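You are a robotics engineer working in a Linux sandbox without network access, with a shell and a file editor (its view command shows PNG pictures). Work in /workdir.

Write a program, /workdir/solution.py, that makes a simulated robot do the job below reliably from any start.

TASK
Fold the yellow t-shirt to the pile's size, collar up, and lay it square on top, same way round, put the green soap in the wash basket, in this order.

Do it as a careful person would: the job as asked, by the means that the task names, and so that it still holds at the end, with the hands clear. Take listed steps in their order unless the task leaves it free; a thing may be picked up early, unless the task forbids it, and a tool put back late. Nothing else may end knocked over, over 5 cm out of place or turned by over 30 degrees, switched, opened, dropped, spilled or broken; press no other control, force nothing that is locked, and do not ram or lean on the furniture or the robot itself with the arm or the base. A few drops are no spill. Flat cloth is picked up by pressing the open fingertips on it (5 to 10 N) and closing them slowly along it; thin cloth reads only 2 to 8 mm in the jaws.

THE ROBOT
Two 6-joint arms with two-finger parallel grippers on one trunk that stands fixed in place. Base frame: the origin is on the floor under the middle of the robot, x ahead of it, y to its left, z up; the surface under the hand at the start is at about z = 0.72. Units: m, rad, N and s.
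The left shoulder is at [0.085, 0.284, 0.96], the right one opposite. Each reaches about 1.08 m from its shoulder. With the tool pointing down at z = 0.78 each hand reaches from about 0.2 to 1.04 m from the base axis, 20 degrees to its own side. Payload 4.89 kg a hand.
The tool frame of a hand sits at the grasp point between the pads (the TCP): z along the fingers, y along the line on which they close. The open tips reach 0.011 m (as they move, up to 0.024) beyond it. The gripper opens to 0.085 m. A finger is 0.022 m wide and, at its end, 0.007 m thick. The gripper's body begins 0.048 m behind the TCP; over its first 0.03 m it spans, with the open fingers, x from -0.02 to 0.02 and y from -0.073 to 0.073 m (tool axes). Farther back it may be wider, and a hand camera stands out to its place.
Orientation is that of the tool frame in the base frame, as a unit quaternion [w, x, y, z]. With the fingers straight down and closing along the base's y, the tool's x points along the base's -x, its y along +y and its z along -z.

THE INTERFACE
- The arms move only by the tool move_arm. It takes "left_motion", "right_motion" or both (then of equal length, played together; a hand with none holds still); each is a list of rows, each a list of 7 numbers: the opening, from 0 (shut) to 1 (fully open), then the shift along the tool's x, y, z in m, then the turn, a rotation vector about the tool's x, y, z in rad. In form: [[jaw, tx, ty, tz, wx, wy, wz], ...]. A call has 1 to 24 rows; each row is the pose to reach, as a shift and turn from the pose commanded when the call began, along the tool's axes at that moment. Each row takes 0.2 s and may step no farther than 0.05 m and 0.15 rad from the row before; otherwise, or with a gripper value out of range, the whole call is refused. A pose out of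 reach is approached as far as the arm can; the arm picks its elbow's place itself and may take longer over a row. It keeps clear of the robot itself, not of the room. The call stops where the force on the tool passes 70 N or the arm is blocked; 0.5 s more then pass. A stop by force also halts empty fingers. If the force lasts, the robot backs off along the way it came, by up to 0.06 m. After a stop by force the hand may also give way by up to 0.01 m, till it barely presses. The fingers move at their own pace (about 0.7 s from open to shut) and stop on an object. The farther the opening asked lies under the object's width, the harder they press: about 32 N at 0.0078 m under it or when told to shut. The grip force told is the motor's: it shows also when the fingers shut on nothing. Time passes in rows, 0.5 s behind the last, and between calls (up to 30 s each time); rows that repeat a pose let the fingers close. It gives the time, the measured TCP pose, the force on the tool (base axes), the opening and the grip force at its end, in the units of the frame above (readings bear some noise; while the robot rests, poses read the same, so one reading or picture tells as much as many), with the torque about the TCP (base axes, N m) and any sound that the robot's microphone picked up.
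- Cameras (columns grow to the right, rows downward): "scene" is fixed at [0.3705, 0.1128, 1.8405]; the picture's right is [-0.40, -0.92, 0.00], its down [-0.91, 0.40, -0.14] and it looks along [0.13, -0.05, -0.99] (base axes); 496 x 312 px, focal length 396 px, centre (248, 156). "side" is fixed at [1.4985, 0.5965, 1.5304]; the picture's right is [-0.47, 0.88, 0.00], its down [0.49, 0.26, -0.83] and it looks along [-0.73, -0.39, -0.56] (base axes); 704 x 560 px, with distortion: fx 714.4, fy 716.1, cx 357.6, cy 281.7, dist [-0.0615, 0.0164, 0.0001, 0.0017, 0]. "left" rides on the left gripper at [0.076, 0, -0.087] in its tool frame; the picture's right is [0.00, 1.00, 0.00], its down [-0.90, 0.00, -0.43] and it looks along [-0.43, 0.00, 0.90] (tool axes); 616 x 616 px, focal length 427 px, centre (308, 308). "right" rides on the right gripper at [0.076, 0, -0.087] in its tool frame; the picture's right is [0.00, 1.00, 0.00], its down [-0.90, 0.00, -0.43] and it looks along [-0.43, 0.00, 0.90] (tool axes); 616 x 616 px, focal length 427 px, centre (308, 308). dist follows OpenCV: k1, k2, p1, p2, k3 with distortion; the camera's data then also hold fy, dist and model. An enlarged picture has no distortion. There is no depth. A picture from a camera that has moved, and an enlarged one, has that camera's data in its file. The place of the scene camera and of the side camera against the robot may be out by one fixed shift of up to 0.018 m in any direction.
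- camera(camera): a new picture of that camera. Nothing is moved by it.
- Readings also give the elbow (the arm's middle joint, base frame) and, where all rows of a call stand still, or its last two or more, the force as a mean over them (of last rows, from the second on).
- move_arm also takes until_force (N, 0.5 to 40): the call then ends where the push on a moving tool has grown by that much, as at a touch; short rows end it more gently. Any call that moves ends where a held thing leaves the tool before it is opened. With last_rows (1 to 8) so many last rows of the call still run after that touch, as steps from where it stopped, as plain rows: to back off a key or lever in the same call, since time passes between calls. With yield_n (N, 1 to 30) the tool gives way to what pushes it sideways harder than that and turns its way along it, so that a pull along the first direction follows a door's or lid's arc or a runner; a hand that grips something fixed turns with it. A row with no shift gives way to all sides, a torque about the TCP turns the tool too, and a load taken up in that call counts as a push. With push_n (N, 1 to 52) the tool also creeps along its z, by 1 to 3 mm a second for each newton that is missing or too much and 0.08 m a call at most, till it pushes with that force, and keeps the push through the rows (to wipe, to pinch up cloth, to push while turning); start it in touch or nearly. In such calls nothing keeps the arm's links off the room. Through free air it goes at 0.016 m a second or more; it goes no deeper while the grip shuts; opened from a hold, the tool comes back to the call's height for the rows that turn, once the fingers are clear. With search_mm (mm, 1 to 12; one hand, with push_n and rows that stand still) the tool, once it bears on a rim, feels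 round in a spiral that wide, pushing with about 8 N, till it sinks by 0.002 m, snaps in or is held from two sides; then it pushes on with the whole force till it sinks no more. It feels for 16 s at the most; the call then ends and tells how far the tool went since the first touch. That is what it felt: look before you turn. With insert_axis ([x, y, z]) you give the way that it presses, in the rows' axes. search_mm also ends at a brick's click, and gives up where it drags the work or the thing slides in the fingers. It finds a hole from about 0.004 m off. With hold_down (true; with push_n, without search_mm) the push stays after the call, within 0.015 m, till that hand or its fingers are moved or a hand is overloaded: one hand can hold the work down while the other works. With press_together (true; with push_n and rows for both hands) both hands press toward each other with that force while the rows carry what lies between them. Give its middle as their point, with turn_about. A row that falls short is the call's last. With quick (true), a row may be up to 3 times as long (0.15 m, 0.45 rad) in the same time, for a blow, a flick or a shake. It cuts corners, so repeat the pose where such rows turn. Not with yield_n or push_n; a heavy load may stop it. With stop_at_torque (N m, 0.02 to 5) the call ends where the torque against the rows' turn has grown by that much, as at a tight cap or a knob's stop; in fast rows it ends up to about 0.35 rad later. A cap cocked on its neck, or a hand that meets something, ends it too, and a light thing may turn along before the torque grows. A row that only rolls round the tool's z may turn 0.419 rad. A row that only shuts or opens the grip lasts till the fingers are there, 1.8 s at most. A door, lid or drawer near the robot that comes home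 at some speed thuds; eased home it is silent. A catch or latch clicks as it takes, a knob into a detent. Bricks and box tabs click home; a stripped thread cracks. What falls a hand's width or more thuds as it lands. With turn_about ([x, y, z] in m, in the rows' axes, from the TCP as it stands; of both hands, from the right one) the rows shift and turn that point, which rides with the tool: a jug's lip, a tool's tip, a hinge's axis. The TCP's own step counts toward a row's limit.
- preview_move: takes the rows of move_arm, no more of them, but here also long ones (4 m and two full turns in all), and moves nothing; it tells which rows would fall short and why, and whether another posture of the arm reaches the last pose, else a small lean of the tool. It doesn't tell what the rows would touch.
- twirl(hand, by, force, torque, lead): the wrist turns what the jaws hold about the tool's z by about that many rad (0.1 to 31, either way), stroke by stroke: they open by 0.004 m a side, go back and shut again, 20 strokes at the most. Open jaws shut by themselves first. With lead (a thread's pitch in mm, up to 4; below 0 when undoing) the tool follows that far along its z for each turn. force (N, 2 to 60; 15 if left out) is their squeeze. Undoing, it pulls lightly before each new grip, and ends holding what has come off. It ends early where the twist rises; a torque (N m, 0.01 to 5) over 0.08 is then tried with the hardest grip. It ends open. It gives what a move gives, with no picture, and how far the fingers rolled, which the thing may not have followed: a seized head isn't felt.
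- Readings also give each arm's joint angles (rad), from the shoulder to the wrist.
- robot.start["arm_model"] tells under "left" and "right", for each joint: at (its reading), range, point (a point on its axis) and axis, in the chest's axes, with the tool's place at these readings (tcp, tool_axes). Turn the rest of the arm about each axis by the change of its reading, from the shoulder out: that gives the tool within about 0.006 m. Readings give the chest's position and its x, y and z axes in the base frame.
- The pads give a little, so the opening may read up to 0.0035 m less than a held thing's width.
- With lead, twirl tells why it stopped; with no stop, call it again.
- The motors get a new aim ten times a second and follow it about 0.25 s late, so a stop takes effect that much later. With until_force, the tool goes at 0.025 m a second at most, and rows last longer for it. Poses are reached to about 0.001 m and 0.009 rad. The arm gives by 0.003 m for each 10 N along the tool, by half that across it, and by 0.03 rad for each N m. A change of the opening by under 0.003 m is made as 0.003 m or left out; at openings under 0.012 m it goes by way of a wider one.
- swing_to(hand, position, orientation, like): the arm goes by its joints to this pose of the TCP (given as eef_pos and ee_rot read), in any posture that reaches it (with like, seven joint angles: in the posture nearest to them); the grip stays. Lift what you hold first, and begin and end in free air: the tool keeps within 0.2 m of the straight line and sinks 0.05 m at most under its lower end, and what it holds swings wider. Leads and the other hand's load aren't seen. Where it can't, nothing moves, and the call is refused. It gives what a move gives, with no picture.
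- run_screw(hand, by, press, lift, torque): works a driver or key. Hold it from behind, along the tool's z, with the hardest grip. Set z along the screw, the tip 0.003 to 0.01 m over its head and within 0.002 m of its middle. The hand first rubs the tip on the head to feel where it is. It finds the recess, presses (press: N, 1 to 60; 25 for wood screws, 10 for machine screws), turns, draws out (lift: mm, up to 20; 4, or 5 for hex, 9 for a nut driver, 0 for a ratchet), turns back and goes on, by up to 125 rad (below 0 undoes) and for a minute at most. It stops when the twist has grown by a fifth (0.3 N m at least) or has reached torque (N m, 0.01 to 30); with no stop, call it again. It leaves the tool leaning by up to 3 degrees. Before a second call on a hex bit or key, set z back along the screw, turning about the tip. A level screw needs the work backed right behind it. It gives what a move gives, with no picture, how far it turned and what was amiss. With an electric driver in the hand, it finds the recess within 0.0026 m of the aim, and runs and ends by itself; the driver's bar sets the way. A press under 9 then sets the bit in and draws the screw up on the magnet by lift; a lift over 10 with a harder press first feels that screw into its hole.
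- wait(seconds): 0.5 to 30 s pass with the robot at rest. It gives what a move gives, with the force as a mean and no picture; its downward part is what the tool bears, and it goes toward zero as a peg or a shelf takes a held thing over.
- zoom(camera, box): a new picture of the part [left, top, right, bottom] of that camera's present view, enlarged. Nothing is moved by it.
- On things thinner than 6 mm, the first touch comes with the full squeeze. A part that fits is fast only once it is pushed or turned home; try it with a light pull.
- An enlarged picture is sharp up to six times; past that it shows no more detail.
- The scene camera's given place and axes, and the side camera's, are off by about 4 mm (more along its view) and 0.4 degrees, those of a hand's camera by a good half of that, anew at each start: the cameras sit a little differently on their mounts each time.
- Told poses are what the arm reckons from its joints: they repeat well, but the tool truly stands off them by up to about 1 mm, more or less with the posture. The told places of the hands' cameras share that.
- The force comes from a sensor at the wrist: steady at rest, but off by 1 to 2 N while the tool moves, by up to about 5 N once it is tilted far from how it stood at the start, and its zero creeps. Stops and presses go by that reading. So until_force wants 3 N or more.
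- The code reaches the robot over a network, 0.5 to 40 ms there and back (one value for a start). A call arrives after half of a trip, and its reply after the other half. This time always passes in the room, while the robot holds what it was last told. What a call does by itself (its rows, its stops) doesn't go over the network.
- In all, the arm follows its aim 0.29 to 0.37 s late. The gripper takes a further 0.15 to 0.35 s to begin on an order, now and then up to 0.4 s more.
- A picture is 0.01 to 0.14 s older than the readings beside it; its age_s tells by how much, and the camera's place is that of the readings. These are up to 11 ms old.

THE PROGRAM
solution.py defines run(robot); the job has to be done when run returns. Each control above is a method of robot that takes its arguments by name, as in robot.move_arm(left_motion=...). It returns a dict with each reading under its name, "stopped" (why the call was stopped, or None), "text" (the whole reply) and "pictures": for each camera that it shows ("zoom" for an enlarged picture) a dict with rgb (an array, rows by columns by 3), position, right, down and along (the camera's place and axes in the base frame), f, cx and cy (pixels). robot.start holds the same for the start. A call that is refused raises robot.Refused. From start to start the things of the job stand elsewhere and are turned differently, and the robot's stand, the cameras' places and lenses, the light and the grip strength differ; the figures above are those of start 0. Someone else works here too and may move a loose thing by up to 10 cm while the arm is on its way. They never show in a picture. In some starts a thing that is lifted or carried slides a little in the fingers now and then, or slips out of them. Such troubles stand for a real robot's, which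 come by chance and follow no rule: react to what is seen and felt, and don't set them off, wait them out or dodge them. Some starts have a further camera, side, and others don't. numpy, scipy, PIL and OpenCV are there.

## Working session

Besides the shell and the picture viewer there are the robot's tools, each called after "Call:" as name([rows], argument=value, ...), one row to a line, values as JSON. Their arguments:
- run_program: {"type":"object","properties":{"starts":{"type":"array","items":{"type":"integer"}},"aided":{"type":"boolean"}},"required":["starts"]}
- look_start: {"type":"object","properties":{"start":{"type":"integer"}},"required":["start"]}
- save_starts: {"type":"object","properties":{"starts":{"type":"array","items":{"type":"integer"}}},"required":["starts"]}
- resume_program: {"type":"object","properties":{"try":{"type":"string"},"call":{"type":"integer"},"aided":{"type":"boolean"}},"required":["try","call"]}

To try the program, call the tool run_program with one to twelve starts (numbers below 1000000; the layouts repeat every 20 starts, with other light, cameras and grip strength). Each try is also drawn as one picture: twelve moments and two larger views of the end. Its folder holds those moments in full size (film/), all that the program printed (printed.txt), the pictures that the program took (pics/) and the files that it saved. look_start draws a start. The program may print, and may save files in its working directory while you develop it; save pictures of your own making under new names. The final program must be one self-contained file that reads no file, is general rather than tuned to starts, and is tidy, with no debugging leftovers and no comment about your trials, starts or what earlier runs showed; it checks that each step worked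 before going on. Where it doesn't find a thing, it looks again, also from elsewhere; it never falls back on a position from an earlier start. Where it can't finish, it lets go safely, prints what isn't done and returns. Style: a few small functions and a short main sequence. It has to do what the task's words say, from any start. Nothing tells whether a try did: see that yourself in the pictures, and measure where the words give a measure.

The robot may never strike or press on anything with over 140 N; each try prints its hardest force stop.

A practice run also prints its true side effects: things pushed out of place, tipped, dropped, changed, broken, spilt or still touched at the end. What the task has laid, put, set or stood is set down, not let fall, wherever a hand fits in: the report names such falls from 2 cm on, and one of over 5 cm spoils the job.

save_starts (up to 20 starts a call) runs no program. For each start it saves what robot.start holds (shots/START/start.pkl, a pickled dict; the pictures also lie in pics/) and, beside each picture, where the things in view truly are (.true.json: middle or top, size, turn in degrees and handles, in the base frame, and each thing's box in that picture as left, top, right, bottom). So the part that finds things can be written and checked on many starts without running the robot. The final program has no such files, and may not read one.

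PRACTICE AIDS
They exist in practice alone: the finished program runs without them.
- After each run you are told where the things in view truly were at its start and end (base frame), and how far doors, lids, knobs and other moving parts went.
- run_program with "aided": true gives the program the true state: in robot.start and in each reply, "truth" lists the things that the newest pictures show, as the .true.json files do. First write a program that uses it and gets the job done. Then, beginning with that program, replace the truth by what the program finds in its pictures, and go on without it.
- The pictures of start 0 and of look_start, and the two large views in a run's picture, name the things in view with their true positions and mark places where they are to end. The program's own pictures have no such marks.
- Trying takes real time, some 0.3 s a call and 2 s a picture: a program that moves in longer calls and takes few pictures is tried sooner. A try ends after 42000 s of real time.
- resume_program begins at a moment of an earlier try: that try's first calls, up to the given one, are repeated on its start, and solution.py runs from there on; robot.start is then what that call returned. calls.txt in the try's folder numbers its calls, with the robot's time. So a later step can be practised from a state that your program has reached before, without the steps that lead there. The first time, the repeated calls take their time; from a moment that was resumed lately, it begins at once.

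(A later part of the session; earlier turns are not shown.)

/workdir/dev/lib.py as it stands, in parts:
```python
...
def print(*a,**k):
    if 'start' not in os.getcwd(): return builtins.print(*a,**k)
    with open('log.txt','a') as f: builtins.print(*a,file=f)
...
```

Call:
run_program(starts=[178,238,98,1021,1022,1024,1026,1027,1028,1029,1034,1037], aided=true)

```text
start 178: the program ran to its end; ended at 163 s after 103 calls; force stops 0; side effects: none; picture: runs/008_start178/film.png
truly, at the start (base frame, m): yellow t-shirt middle [0.551, 0.03, 0.722], its own corners (two of the hem, then the upper outer ends) [[0.32, 0.197, 0.722], [0.32, -0.136, 0.722], [0.666, -0.222, 0.723], [0.666, 0.282, 0.723]], the middle of its top edge [0.754, 0.03, 0.722], 100% lying open; green soap middle [0.754, -0.318, 0.738], turned -105.0 degrees; wash basket top [0.64, 0.43, 0.726], turned -90.0 degrees; wash basket middle [0.64, 0.43, 0.75], turned -90.0 degrees; folded yellow t-shirt middle [0.448, -0.385, 0.751], turned -85.0 degrees; folded yellow t-shirt middle [0.461, -0.389, 0.73], turned -88.0 degrees
truly, at the end (base frame, m): yellow t-shirt middle [0.436, -0.387, 0.773], its own corners (two of the hem, then the upper outer ends) [[0.535, -0.315, 0.771], [0.55, -0.424, 0.773], [0.478, -0.346, 0.773], [0.475, -0.404, 0.767]], the middle of its top edge [0.544, -0.383, 0.774], 29% lying open; green soap middle [0.639, 0.429, 0.744], turned -105.0 degrees; wash basket top [0.64, 0.43, 0.726], turned -90.0 degrees; folded yellow t-shirt middle [0.448, -0.385, 0.751], turned -85.0 degrees; folded yellow t-shirt middle [0.461, -0.389, 0.73], turned -88.0 degrees; wash basket middle [0.64, 0.43, 0.75], turned -90.0 degrees

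start 238: the program ran to its end; ended at 160 s after 103 calls; force stops 0; side effects: none; picture: runs/008_start238/film.png
truly, at the start (base frame, m): yellow t-shirt middle [0.551, 0.03, 0.722], its own corners (two of the hem, then the upper outer ends) [[0.32, 0.197, 0.722], [0.32, -0.136, 0.722], [0.666, -0.222, 0.723], [0.666, 0.282, 0.723]], the middle of its top edge [0.754, 0.03, 0.722], 100% lying open; green soap middle [0.754, -0.318, 0.738], turned -105.0 degrees; wash basket top [0.64, 0.43, 0.726], turned -90.0 degrees; wash basket middle [0.64, 0.43, 0.75], turned -90.0 degrees; folded yellow t-shirt middle [0.448, -0.385, 0.751], turned -85.0 degrees; folded yellow t-shirt middle [0.461, -0.389, 0.73], turned -88.0 degrees
truly, at the end (base frame, m): yellow t-shirt middle [0.437, -0.391, 0.773], its own corners (two of the hem, then the upper outer ends) [[0.531, -0.313, 0.765], [0.534, -0.426, 0.773], [0.488, -0.363, 0.784], [0.491, -0.358, 0.766]], the middle of its top edge [0.552, -0.394, 0.763], 30% lying open; green soap middle [0.636, 0.43, 0.744], turned -106.0 degrees; wash basket top [0.64, 0.43, 0.726], turned -90.0 degrees; folded yellow t-shirt middle [0.448, -0.385, 0.751], turned -85.0 degrees; folded yellow t-shirt middle [0.461, -0.389, 0.73], turned -88.0 degrees; wash basket middle [0.64, 0.43, 0.75], turned -90.0 degrees
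Not done well: the folded shirt stands 2.1 cm over the edge of the pile.

start 98: the program ran to its end; ended at 158 s after 105 calls; force stops 0; side effects: none; picture: runs/008_start98/film.png
truly, at the start (base frame, m): yellow t-shirt middle [0.551, 0.03, 0.722], its own corners (two of the hem, then the upper outer ends) [[0.32, 0.197, 0.722], [0.32, -0.136, 0.722], [0.666, -0.222, 0.723], [0.666, 0.282, 0.723]], the middle of its top edge [0.754, 0.03, 0.722], 100% lying open; green soap middle [0.754, -0.318, 0.738], turned -105.0 degrees; wash basket top [0.64, 0.43, 0.726], turned -90.0 degrees; wash basket middle [0.64, 0.43, 0.75], turned -90.0 degrees; folded yellow t-shirt middle [0.448, -0.385, 0.751], turned -85.0 degrees; folded yellow t-shirt middle [0.461, -0.389, 0.73], turned -88.0 degrees
truly, at the end (base frame, m): yellow t-shirt middle [0.433, -0.388, 0.774], its own corners (two of the hem, then the upper outer ends) [[0.525, -0.345, 0.772], [0.527, -0.412, 0.771], [0.48, -0.339, 0.781], [0.484, -0.397, 0.767]], the middle of its top edge [0.545, -0.383, 0.763], 28% lying open; green soap middle [0.634, 0.412, 0.744], turned -105.0 degrees; wash basket top [0.64, 0.43, 0.726], turned -90.0 degrees; folded yellow t-shirt middle [0.448, -0.385, 0.751], turned -85.0 degrees; folded yellow t-shirt middle [0.461, -0.389, 0.73], turned -88.0 degrees; wash basket middle [0.64, 0.43, 0.75], turned -90.0 degrees

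start 1021: the program ran to its end; ended at 155 s after 113 calls; force stops 0; side effects: none; picture: runs/008_start1021/film.png
truly, at the start (base frame, m): yellow t-shirt middle [0.501, -0.02, 0.722], its own corners (two of the hem, then the upper outer ends) [[0.27, 0.147, 0.722], [0.27, -0.186, 0.722], [0.616, -0.272, 0.723], [0.616, 0.232, 0.723]], the middle of its top edge [0.704, -0.02, 0.722], 100% lying open; green soap middle [0.651, -0.326, 0.738], turned -21.0 degrees; wash basket top [0.59, 0.38, 0.726], turned -90.0 degrees; wash basket middle [0.59, 0.38, 0.75], turned -90.0 degrees; folded yellow t-shirt middle [0.396, -0.424, 0.751], turned -99.0 degrees; folded yellow t-shirt middle [0.404, -0.438, 0.73], turned -102.0 degrees
truly, at the end (base frame, m): yellow t-shirt middle [0.377, -0.415, 0.775], its own corners (two of the hem, then the upper outer ends) [[0.484, -0.398, 0.77], [0.471, -0.467, 0.773], [0.425, -0.382, 0.777], [0.426, -0.423, 0.768]], the middle of its top edge [0.485, -0.431, 0.767], 28% lying open; green soap middle [0.589, 0.376, 0.744], turned -18.0 degrees; wash basket top [0.59, 0.38, 0.726], turned -90.0 degrees; folded yellow t-shirt middle [0.396, -0.424, 0.751], turned -99.0 degrees; wash basket middle [0.59, 0.38, 0.75], turned -90.0 degrees; folded yellow t-shirt middle [0.404, -0.439, 0.73], turned -102.0 degrees

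start 1022: the program ran to its end; ended at 153 s after 106 calls; force stops 0; side effects: none; picture: runs/008_start1022/film.png
truly, at the start (base frame, m): yellow t-shirt middle [0.584, -0.011, 0.722], its own corners (two of the hem, then the upper outer ends) [[0.347, 0.148, 0.722], [0.358, -0.185, 0.722], [0.707, -0.259, 0.723], [0.69, 0.245, 0.723]], the middle of its top edge [0.787, -0.004, 0.722], 100% lying open; green soap middle [0.747, -0.363, 0.738], turned -34.0 degrees; wash basket top [0.64, 0.38, 0.726], turned -90.0 degrees; folded yellow t-shirt middle [0.465, -0.451, 0.751], turned -113.0 degrees; wash basket middle [0.64, 0.38, 0.75], turned -90.0 degrees; folded yellow t-shirt middle [0.47, -0.457, 0.73], turned -115.0 degrees
truly, at the end (base frame, m): yellow t-shirt middle [0.448, -0.456, 0.774], its own corners (two of the hem, then the upper outer ends) [[0.542, -0.449, 0.77], [0.52, -0.538, 0.767], [0.513, -0.467, 0.776], [0.495, -0.473, 0.777]], the middle of its top edge [0.547, -0.509, 0.763], 30% lying open; green soap middle [0.639, 0.381, 0.744], turned -40.0 degrees; wash basket top [0.64, 0.38, 0.726], turned -90.0 degrees; folded yellow t-shirt middle [0.465, -0.451, 0.751], turned -113.0 degrees; folded yellow t-shirt middle [0.47, -0.457, 0.73], turned -115.0 degrees; wash basket middle [0.64, 0.38, 0.75], turned -90.0 degrees
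Not done well: the folded shirt stands 2.6 cm over the edge of the pile.

start 1024: the program ran to its end; ended at 155 s after 114 calls; force stops 0; side effects: none; picture: runs/008_start1024/film.png
truly, at the start (base frame, m): yellow t-shirt middle [0.499, 0.043, 0.722], its own corners (two of the hem, then the upper outer ends) [[0.268, 0.21, 0.722], [0.267, -0.123, 0.722], [0.613, -0.21, 0.723], [0.614, 0.295, 0.723]], the middle of its top edge [0.702, 0.043, 0.722], 100% lying open; green soap middle [0.636, -0.355, 0.738], turned -80.0 degrees; wash basket top [0.59, 0.43, 0.726], turned -90.0 degrees; folded yellow t-shirt middle [0.407, -0.399, 0.751], turned -91.0 degrees; folded yellow t-shirt middle [0.417, -0.409, 0.73], turned -94.0 degrees; wash basket middle [0.59, 0.43, 0.75], turned -90.0 degrees
truly, at the end (base frame, m): yellow t-shirt middle [0.393, -0.397, 0.774], its own corners (two of the hem, then the upper outer ends) [[0.487, -0.353, 0.775], [0.493, -0.434, 0.772], [0.445, -0.372, 0.79], [0.431, -0.364, 0.788]], the middle of its top edge [0.504, -0.41, 0.764], 29% lying open; green soap middle [0.587, 0.43, 0.744], turned -80.0 degrees; wash basket top [0.59, 0.43, 0.726], turned -90.0 degrees; folded yellow t-shirt middle [0.407, -0.399, 0.751], turned -91.0 degrees; wash basket middle [0.59, 0.43, 0.75], turned -90.0 degrees; folded yellow t-shirt middle [0.417, -0.409, 0.73], turned -94.0 degrees

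start 1026: the program ran to its end; ended at 184 s after 129 calls; force stops 0; side effects: none; picture: runs/008_start1026/film.png
truly, at the start (base frame, m): yellow t-shirt middle [0.628, -0.055, 0.722], its own corners (two of the hem, then the upper outer ends) [[0.398, 0.114, 0.722], [0.395, -0.219, 0.722], [0.74, -0.309, 0.723], [0.745, 0.196, 0.723]], the middle of its top edge [0.831, -0.057, 0.722], 100% lying open; green soap middle [0.809, -0.52, 0.738], turned -113.0 degrees; wash basket top [0.69, 0.33, 0.726], turned -90.0 degrees; folded yellow t-shirt middle [0.574, -0.497, 0.751], turned -81.0 degrees; wash basket middle [0.69, 0.33, 0.75], turned -90.0 degrees; folded yellow t-shirt middle [0.587, -0.498, 0.73], turned -84.0 degrees
truly, at the end (base frame, m): yellow t-shirt middle [0.563, -0.502, 0.775], its own corners (two of the hem, then the upper outer ends) [[0.64, -0.457, 0.764], [0.673, -0.589, 0.75], [0.622, -0.491, 0.779], [0.605, -0.477, 0.774]], the middle of its top edge [0.669, -0.481, 0.764], 29% lying open; green soap middle [0.689, 0.331, 0.744], turned -113.0 degrees; wash basket top [0.69, 0.33, 0.726], turned -90.0 degrees; folded yellow t-shirt middle [0.574, -0.497, 0.751], turned -81.0 degrees; folded yellow t-shirt middle [0.587, -0.498, 0.73], turned -84.0 degrees; wash basket middle [0.69, 0.33, 0.75], turned -90.0 degrees
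Not done well: the folded shirt stands 2.2 cm over the edge of the pile.

start 1027: the program ran to its end; ended at 158 s after 118 calls; force stops 0; side effects: none; picture: runs/008_start1027/film.png
truly, at the start (base frame, m): yellow t-shirt middle [0.451, -0.07, 0.722], its own corners (two of the hem, then the upper outer ends) [[0.22, 0.097, 0.722], [0.22, -0.236, 0.722], [0.566, -0.322, 0.723], [0.566, 0.182, 0.723]], the middle of its top edge [0.654, -0.07, 0.722], 100% lying open; green soap middle [0.708, -0.349, 0.738], turned 144.0 degrees; wash basket top [0.54, 0.33, 0.726], turned -90.0 degrees; wash basket middle [0.54, 0.33, 0.75], turned -90.0 degrees; folded yellow t-shirt middle [0.331, -0.493, 0.751], turned -80.0 degrees; folded yellow t-shirt middle [0.344, -0.493, 0.73], turned -83.0 degrees
truly, at the end (base frame, m): yellow t-shirt middle [0.314, -0.496, 0.772], its own corners (two of the hem, then the upper outer ends) [[0.402, -0.448, 0.769], [0.428, -0.534, 0.77], [0.346, -0.439, 0.776], [0.374, -0.502, 0.766]], the middle of its top edge [0.426, -0.48, 0.763], 29% lying open; green soap middle [0.538, 0.331, 0.744], turned 144.0 degrees; wash basket top [0.54, 0.33, 0.726], turned -90.0 degrees; wash basket middle [0.54, 0.33, 0.75], turned -90.0 degrees; folded yellow t-shirt middle [0.331, -0.493, 0.751], turned -80.0 degrees; folded yellow t-shirt middle [0.344, -0.493, 0.73], turned -83.0 degrees

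start 1028: the program ran to its end; ended at 154 s after 114 calls; force stops 0; side effects: none; picture: runs/008_start1028/film.png
truly, at the start (base frame, m): yellow t-shirt middle [0.427, -0.014, 0.722], its own corners (two of the hem, then the upper outer ends) [[0.204, 0.163, 0.722], [0.188, -0.17, 0.722], [0.53, -0.272, 0.723], [0.554, 0.232, 0.723]], the middle of its top edge [0.63, -0.024, 0.722], 100% lying open; green soap middle [0.751, -0.361, 0.738], turned 90.0 degrees; wash basket top [0.54, 0.38, 0.726], turned -90.0 degrees; wash basket middle [0.54, 0.38, 0.75], turned -90.0 degrees; folded yellow t-shirt middle [0.432, -0.402, 0.751], turned -95.0 degrees; folded yellow t-shirt middle [0.442, -0.415, 0.73], turned -97.0 degrees
truly, at the end (base frame, m): yellow t-shirt middle [0.419, -0.409, 0.776], its own corners (two of the hem, then the upper outer ends) [[0.522, -0.378, 0.769], [0.519, -0.448, 0.774], [0.466, -0.361, 0.779], [0.467, -0.407, 0.767]], the middle of its top edge [0.527, -0.424, 0.769], 27% lying open; green soap middle [0.536, 0.381, 0.744], turned 90.0 degrees; wash basket top [0.54, 0.38, 0.726], turned -90.0 degrees; folded yellow t-shirt middle [0.432, -0.402, 0.751], turned -95.0 degrees; wash basket middle [0.54, 0.38, 0.75], turned -90.0 degrees; folded yellow t-shirt middle [0.442, -0.415, 0.73], turned -97.0 degrees

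start 1029: the program ran to its end; ended at 166 s after 116 calls; force stops 0; side effects: none; picture: runs/008_start1029/film.png
truly, at the start (base frame, m): yellow t-shirt middle [0.608, 0.038, 0.722], its own corners (two of the hem, then the upper outer ends) [[0.377, 0.206, 0.722], [0.376, -0.127, 0.722], [0.722, -0.215, 0.723], [0.724, 0.29, 0.723]], the middle of its top edge [0.811, 0.037, 0.722], 100% lying open; green soap middle [0.887, -0.322, 0.738], turned 24.0 degrees; wash basket top [0.69, 0.43, 0.726], turned -90.0 degrees; wash basket middle [0.69, 0.43, 0.75], turned -90.0 degrees; folded yellow t-shirt middle [0.533, -0.344, 0.751], turned -82.0 degrees; folded yellow t-shirt middle [0.546, -0.346, 0.73], turned -85.0 degrees
truly, at the end (base frame, m): yellow t-shirt middle [0.521, -0.347, 0.774], its own corners (two of the hem, then the upper outer ends) [[0.616, -0.256, 0.769], [0.646, -0.393, 0.768], [0.554, -0.302, 0.783], [0.574, -0.338, 0.769]], the middle of its top edge [0.627, -0.343, 0.769], 29% lying open; green soap middle [0.69, 0.433, 0.744], turned 24.0 degrees; wash basket top [0.69, 0.43, 0.726], turned -90.0 degrees; folded yellow t-shirt middle [0.533, -0.344, 0.751], turned -82.0 degrees; folded yellow t-shirt middle [0.546, -0.346, 0.73], turned -85.0 degrees; wash basket middle [0.69, 0.43, 0.75], turned -90.0 degrees
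Not done well: the folded shirt stands 2.2 cm over the edge of the pile.

start 1034: the program ran to its end; ended at 158 s after 111 calls; force stops 0; side effects: none; picture: runs/008_start1034/film.png
truly, at the start (base frame, m): yellow t-shirt middle [0.501, 0.08, 0.722], its own corners (two of the hem, then the upper outer ends) [[0.27, 0.247, 0.722], [0.27, -0.086, 0.722], [0.616, -0.172, 0.723], [0.616, 0.332, 0.723]], the middle of its top edge [0.704, 0.08, 0.722], 100% lying open; green soap middle [0.739, -0.18, 0.738], turned 24.0 degrees; wash basket top [0.59, 0.48, 0.726], turned -90.0 degrees; wash basket middle [0.59, 0.48, 0.75], turned -90.0 degrees; folded yellow t-shirt middle [0.513, -0.348, 0.751], turned -80.0 degrees; folded yellow t-shirt middle [0.526, -0.347, 0.73], turned -83.0 degrees
truly, at the end (base frame, m): yellow t-shirt middle [0.495, -0.344, 0.774], its own corners (two of the hem, then the upper outer ends) [[0.582, -0.267, 0.776], [0.61, -0.377, 0.769], [0.548, -0.313, 0.779], [0.541, -0.313, 0.766]], the middle of its top edge [0.604, -0.327, 0.765], 29% lying open; green soap middle [0.592, 0.478, 0.744], turned 22.0 degrees; wash basket top [0.59, 0.48, 0.726], turned -90.0 degrees; folded yellow t-shirt middle [0.513, -0.348, 0.751], turned -80.0 degrees; wash basket middle [0.59, 0.48, 0.75], turned -90.0 degrees; folded yellow t-shirt middle [0.526, -0.347, 0.73], turned -83.0 degrees

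start 1037: the program ran to its end; ended at 153 s after 119 calls; force stops 0; side effects: none; picture: runs/008_start1037/film.png
truly, at the start (base frame, m): yellow t-shirt middle [0.503, -0.061, 0.722], its own corners (two of the hem, then the upper outer ends) [[0.278, 0.114, 0.722], [0.266, -0.219, 0.722], [0.608, -0.318, 0.723], [0.627, 0.187, 0.723]], the middle of its top edge [0.706, -0.069, 0.722], 100% lying open; green soap middle [0.805, -0.446, 0.738], turned -138.0 degrees; wash basket top [0.59, 0.33, 0.726], turned -90.0 degrees; wash basket middle [0.59, 0.33, 0.75], turned -90.0 degrees; folded yellow t-shirt middle [0.484, -0.501, 0.751], turned -68.0 degrees; folded yellow t-shirt middle [0.497, -0.503, 0.73], turned -71.0 degrees
truly, at the end (base frame, m): yellow t-shirt middle [0.468, -0.509, 0.777], its own corners (two of the hem, then the upper outer ends) [[0.535, -0.416, 0.774], [0.575, -0.509, 0.769], [0.513, -0.472, 0.789], [0.484, -0.453, 0.794]], the middle of its top edge [0.574, -0.48, 0.763], 27% lying open; green soap middle [0.59, 0.33, 0.744], turned -138.0 degrees; wash basket top [0.59, 0.33, 0.726], turned -90.0 degrees; folded yellow t-shirt middle [0.484, -0.501, 0.751], turned -68.0 degrees; folded yellow t-shirt middle [0.497, -0.503, 0.73], turned -71.0 degrees; wash basket middle [0.59, 0.33, 0.75], turned -90.0 degrees
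```

```bash
cd /workdir; cat > dev/sum.py <<'E'
import sys,glob,re
for d in sorted(glob.glob(f'/workdir/runs/{sys.argv[1]}_start*'),key=lambda d:int(d.split('start')[1])):
    print('==',d.split('/')[-1]); out=''; prev=''
    for l in open(d+'/log.txt'):
        og=' '.join('%s%s/%s'%x for x in re.findall(r'\| (\w) \[.*?\] F=\[.*?\] o=([\d.]+) g=(\d+)',l))
        if l.startswith('##'):
            if out: print('  ',out); out=''
            if not re.search(sys.argv[2] if len(sys.argv)>2 else 'XXX',l): print('  ',l[3:].strip()[:260].replace(', ',','))
        elif 'STOP' in l and 'until_force' not in l: out+=' [STOP '+l.split('STOP')[1].strip()[11:75]+' '+og+']'
        elif l.startswith('m grip<pinch') and 'push_n' not in l and 'push_n' in prev: out+=' P('+og+')'
        elif l.startswith('m grip<let_go'): out+=' end('+pog+')'
        if l.startswith('m'): prev=l; pog=og
    print('  ',out,open(d+'/printed.txt').read()[:300])
E
python dev/sum.py 008 'fold1|strip outline'
```

```text
== 008_start98
   variant {'SIDE_PINCH': 0.04,'SIDE_PRESS': 8,'HALF_PINCH': 0.06,'HALF_PRESS': 14,'HALF_INSET': 0.038,'HALF_LEAN': 0.1}
    P(l5.6/5 r6.8/4) end(l3.6/36 r3.2/36)
   follow du,dv [0,34] dyaw 0.1 fit 1.00 [[-164,93],[-165,93],[-165,91],[-240,88],[-193,91]]
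    P(l5.6/5 r3.6/14) end(l3.6/36 r3.6/14)
   strip len 435 [[-88,90],[-89,89],[-90,89],[-88,89],[-89,93]] pile [224,187,39] du,dv [-2,-3] dyaw -0.3
    P(l8.0/13 r8.0/18) end(l7.6/12 r7.6/16)
   end outline [[88,92,63],[-111,84,64],[-116,-86,63],[93,-96,58]] own [[80,33,52],[76,-34,51],[36,43,61],[35,-15,47]] neck [[97,-6,43]] top 0.794 0.28
   call 39
    
== 008_start178
   variant {'SIDE_PINCH': 0.05,'SIDE_PRESS': 8,'HALF_PINCH': 0.06,'HALF_PRESS': 10,'HALF_INSET': 0.038,'HALF_LEAN': 0.1}
    P(l4.2/41 r6.8/15) end(l4.2/40 r6.5/14)
   follow du,dv [0,35] dyaw 0.6 fit 1.00 [[-163,90],[-164,86],[-164,84],[-239,87],[-190,87]]
    P(l4.9/6 r4.9/7) end(l4.6/4 r4.6/5)
   strip len 436 [[-98,95],[-94,96],[-95,94],[-94,93],[-97,97]] pile [225,188,40] du,dv [3,1] dyaw 0.2
    P(l8.0/21 r7.2/28) end(l7.2/17 r6.8/26)
   end outline [[87,107,41],[-113,89,59],[-105,-96,63],[84,-104,70]] own [[93,62,51],[98,-48,53],[33,36,53],[25,-21,47]] neck [[96,-6,54]] top 0.797 0.29
   call 39
    
== 008_start238
   variant {'SIDE_PINCH': 0.05,'SIDE_PRESS': 8,'HALF_PINCH': 0.07,'HALF_PRESS': 10,'HALF_INSET': 0.038,'HALF_LEAN': 0.1}
    P(l4.5/8 r5.3/7) end(l4.5/7 r4.7/6)
   follow du,dv [0,34] dyaw 0.6 fit 1.00 [[-165,91],[-165,91],[-165,87],[-240,88],[-194,91]]
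    P(l6.5/10 r4.5/10) end(l6.0/9 r4.5/10)
   strip len 437 [[-95,96],[-94,93],[-88,92],[-93,92],[-95,95]] pile [226,189,39] du,dv [0,-3] dyaw 0.0
    P(l7.5/17 r7.5/27) end(l7.3/15 r7.3/26)
   end outline [[92,91,55],[-106,83,61],[-106,-92,65],[93,-108,53]] own [[89,64,45],[82,-48,53],[42,18,64],[45,23,46]] neck [[103,-18,43]] top 0.797 0.3
   call 39
    Not done well: the folded shirt stands 2.1 cm over the edge of the pile.

== 008_start1021
   variant {'SIDE_PINCH': 0.04,'SIDE_PRESS': 8,'HALF_PINCH': 0.06,'HALF_PRESS': 10,'HALF_INSET': 0.038,'HALF_LEAN': 0.1}
    P(l6.0/4 r6.7/5) end(l3.5/36 r3.2/36)
   follow du,dv [-1,31] dyaw 0.6 fit 1.00 [[-164,89],[-165,86],[-165,85],[-240,84],[-194,86]]
    P(l3.5/36 r7.3/11) end(l3.5/36 r6.5/8)
   strip len 437 [[-92,94],[-91,91],[-92,91],[-90,90],[-90,92]] pile [225,187,39] du,dv [-6,-1] dyaw -0.0
    P(l7.5/18 r8.5/20) end(l7.3/16 r7.5/17)
   end outline [[-108,96,58],[-115,-85,52],[74,-93,42],[76,102,56]] own [[83,39,50],[81,-31,53],[22,46,57],[29,6,48]] neck [[89,7,47]] top 0.798 0.28
   call 40
    [STOP row 10 (right hand): the held thing left the tool; the commanded r0.0/30] 
== 008_start1022
   variant {'SIDE_PINCH': 0.05,'SIDE_PRESS': 10,'HALF_PINCH': 0.06,'HALF_PRESS': 14,'HALF_INSET': 0.038,'HALF_LEAN': 0.1}
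    P(l4.5/24 r6.0/18) end(l4.5/24 r5.7/18)
   follow du,dv [-1,35] dyaw 0.8 fit 1.00 [[-165,92],[-165,88],[-165,85],[-239,88],[-198,89]]
    P(l3.9/24 r3.9/24) end(l3.9/24 r3.9/24)
   strip len 434 [[-98,98],[-97,96],[-94,95],[-93,93],[-99,94]] pile [228,190,40] du,dv [2,-4] dyaw 0.7
    [STOP row 7 (left hand): the held thing left the tool; the commanded p l35.7/1 r33.9/1] P(l7.5/17 r8.1/23) end(l7.2/16 r7.2/20)
   end outline [[-110,87,67],[-108,-101,65],[81,-119,45],[83,95,48]] own [[70,32,50],[85,-59,47],[50,4,56],[36,-9,57]] neck [[98,-21,43]] top 0.8 0.3
   call 39
    Not done well: the folded shirt stands 2.6 cm over the edge of the pile.

== 008_start1024
   variant {'SIDE_PINCH': 0.06,'SIDE_PRESS': 8,'HALF_PINCH': 0.07,'HALF_PRESS': 14,'HALF_INSET': 0.038,'HALF_LEAN': 0.1}
    P(l4.1/20 r6.3/16) end(l4.1/21 r5.9/15)
   follow du,dv [2,43] dyaw -0.0 fit 1.00 [[-164,80],[-165,84],[-164,83],[-237,83],[-190,87]]
    P(l4.4/20 r4.8/21) end(l4.4/21 r4.8/21)
   strip len 432 [[-92,92],[-93,93],[-88,92],[-89,89],[-93,89]] pile [224,187,40] du,dv [-1,0] dyaw 0.3
    P(l9.2/21 r8.5/16) end(l8.1/19 r7.8/14)
   end outline [[77,108,50],[-110,81,57],[-108,-90,61],[75,-109,43]] own [[79,47,55],[87,-33,52],[38,28,70],[23,35,68]] neck [[97,-9,44]] top 0.798 0.29
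   call 40
    
== 008_start1026
   variant {'SIDE_PINCH': 0.05,'SIDE_PRESS': 6,'HALF_PINCH': 0.05,'HALF_PRESS': 10,'HALF_INSET': 0.038,'HALF_LEAN': 0.1}
    P(l5.2/4 r5.2/4) end(l4.8/4 r4.4/2)
   follow du,dv [1,33] dyaw 0.8 fit 1.00 [[-165,90],[-165,92],[-165,90],[-239,88],[-195,91]]
    P(l5.2/4 r5.2/5) end(l5.2/5 r4.8/4)
   strip len 437 [[-98,98],[-95,95],[-92,93],[-93,92],[-95,96]] pile [227,189,40] du,dv [1,2] dyaw -0.1
    P(l7.6/16 r8.4/11) end(l7.6/16 r7.6/9)
   end outline [[94,89,56],[-105,95,62],[-102,-83,57],[78,-117,54]] own [[71,29,44],[83,-106,30],[48,-2,59],[34,15,54]] neck [[96,1,44]] top 0.8 0.29
   call 41
    Not done well: the folded shirt stands 2.2 cm over the edge of the pile.

== 008_start1027
   variant {'SIDE_PINCH': 0.05,'SIDE_PRESS': 8,'HALF_PINCH': 0.06,'HALF_PRESS': 10,'HALF_INSET': 0.038,'HALF_LEAN': 0.1}
    P(l4.3/34 r4.3/7) end(l4.0/35 r4.3/6)
   follow du,dv [0,34] dyaw 1.0 fit 1.00 [[-164,93],[-165,94],[-165,91],[-239,88],[-195,84]]
    P(l6.8/17 r5.2/35) end(l6.5/16 r4.9/35)
   strip len 434 [[-90,88],[-91,89],[-88,89],[-89,89],[-93,91]] pile [223,187,40] du,dv [0,-1] dyaw -0.2
    P(l7.9/19 r7.6/26) end(l7.2/16 r6.8/22)
   end outline [[75,104,46],[-116,84,62],[-104,-91,68],[78,-102,53]] own [[78,32,49],[88,-57,50],[24,51,56],[41,-16,46]] neck [[96,-4,43]] top 0.795 0.29
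   call 41
    
== 008_start1028
   variant {'SIDE_PINCH': 0.04,'SIDE_PRESS': 11,'HALF_PINCH': 0.06,'HALF_PRESS': 10,'HALF_INSET': 0.042,'HALF_LEAN': 0.14}
    P(l3.7/22 r4.1/22) end(l3.7/22 r4.1/22)
   follow du,dv [2,30] dyaw 0.5 fit 1.00 [[-164,108],[-164,93],[-164,92],[-239,90],[-192,95]]
    P(l5.9/3 r5.9/4) end(l3.7/22 r4.1/22)
   strip len 434 [[-91,115],[-89,88],[-87,88],[-87,86],[-86,92]] pile [222,185,41] du,dv [1,-4] dyaw 0.3
    P(l8.5/21 r7.8/21) end(l7.0/19 r6.7/17)
   end outline [[-98,79,70],[-107,-91,56],[90,-104,53],[82,84,54]] own [[88,32,49],[91,-38,54],[30,44,59],[35,-2,47]] neck [[97,-14,49]] top 0.799 0.27
   call 41
    
== 008_start1029
   variant {'SIDE_PINCH': 0.05,'SIDE_PRESS': 8,'HALF_PINCH': 0.06,'HALF_PRESS': 8,'HALF_INSET': 0.03,'HALF_LEAN': 0.05}
    P(l4.8/7 r4.8/8) end(l4.4/6 r4.8/8)
   follow du,dv [-2,38] dyaw -0.6 fit 1.00 [[-164,95],[-165,93],[-165,94],[-241,95],[-198,99]]
    P(l3.6/30 r5.3/6) end(l3.2/30 r4.8/6)
   strip len 438 [[-94,91],[-92,93],[-94,93],[-94,93],[-94,97]] pile [225,188,39] du,dv [3,1] dyaw 0.4
    P(l10.1/29 r7.6/15) end(l9.7/27 r7.1/15)
   end outline [[89,100,42],[-105,88,54],[-104,-93,57],[94,-96,50]] own [[94,76,49],[105,-64,48],[27,39,63],[41,0,49]] neck [[93,-12,49]] top 0.797 0.29
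   call 41
    Not done well: the folded shirt stands 2.2 cm over the edge of the pile.

== 008_start1034
   variant {'SIDE_PINCH': 0.06,'SIDE_PRESS': 10,'HALF_PINCH': 0.07,'HALF_PRESS': 10,'HALF_INSET': 0.042,'HALF_LEAN': 0.14}
    P(l4.3/35 r5.1/10) end(l4.3/34 r4.9/9)
   follow du,dv [0,44] dyaw 0.3 fit 1.00 [[-164,86],[-164,85],[-164,84],[-238,82],[-191,80]]
    P(l4.3/6 r6.5/13) end(l4.3/6 r6.5/12)
   strip len 435 [[-96,95],[-94,94],[-94,91],[-92,92],[-94,96]] pile [224,187,40] du,dv [-3,2] dyaw 0.3
    [STOP row 14 (left hand): the held thing left the tool; the commanded  l23.5/0 r18.4/2] P(l6.7/28 r6.7/23) end(l6.5/27 r6.7/22)
   end outline [[72,108,61],[-110,91,72],[-109,-85,55],[77,-102,55]] own [[82,68,56],[90,-45,49],[41,28,59],[34,30,46]] neck [[93,5,45]] top 0.804 0.29
   call 40
    [STOP row 8 (right hand): the held thing left the tool; the commanded  r0.0/28] 
== 008_start1037
   variant {'SIDE_PINCH': 0.045,'SIDE_PRESS': 8,'HALF_PINCH': 0.05,'HALF_PRESS': 14,'HALF_INSET': 0.038,'HALF_LEAN': 0.1}
    P(l4.0/22 r5.2/5) end(l3.6/23 r4.4/4)
   follow du,dv [1,35] dyaw 0.5 fit 1.00 [[-165,108],[-165,90],[-166,88],[-239,87],[-195,91]]
    P(l4.4/22 r6.4/6) end(l4.4/22 r4.8/2)
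   strip len 437 [[-91,121],[-89,89],[-91,89],[-90,91],[-92,95]] pile [224,187,41] du,dv [0,0] dyaw 0.2
    P(l6.4/18 r7.5/13) end(l6.0/17 r7.2/12)
   end outline [[91,76,55],[-106,86,69],[-119,-84,54],[85,-102,60]] own [[79,60,54],[81,-42,49],[38,16,69],[18,45,74]] neck [[91,-14,43]] top 0.8 0.27
   call 41
    
```

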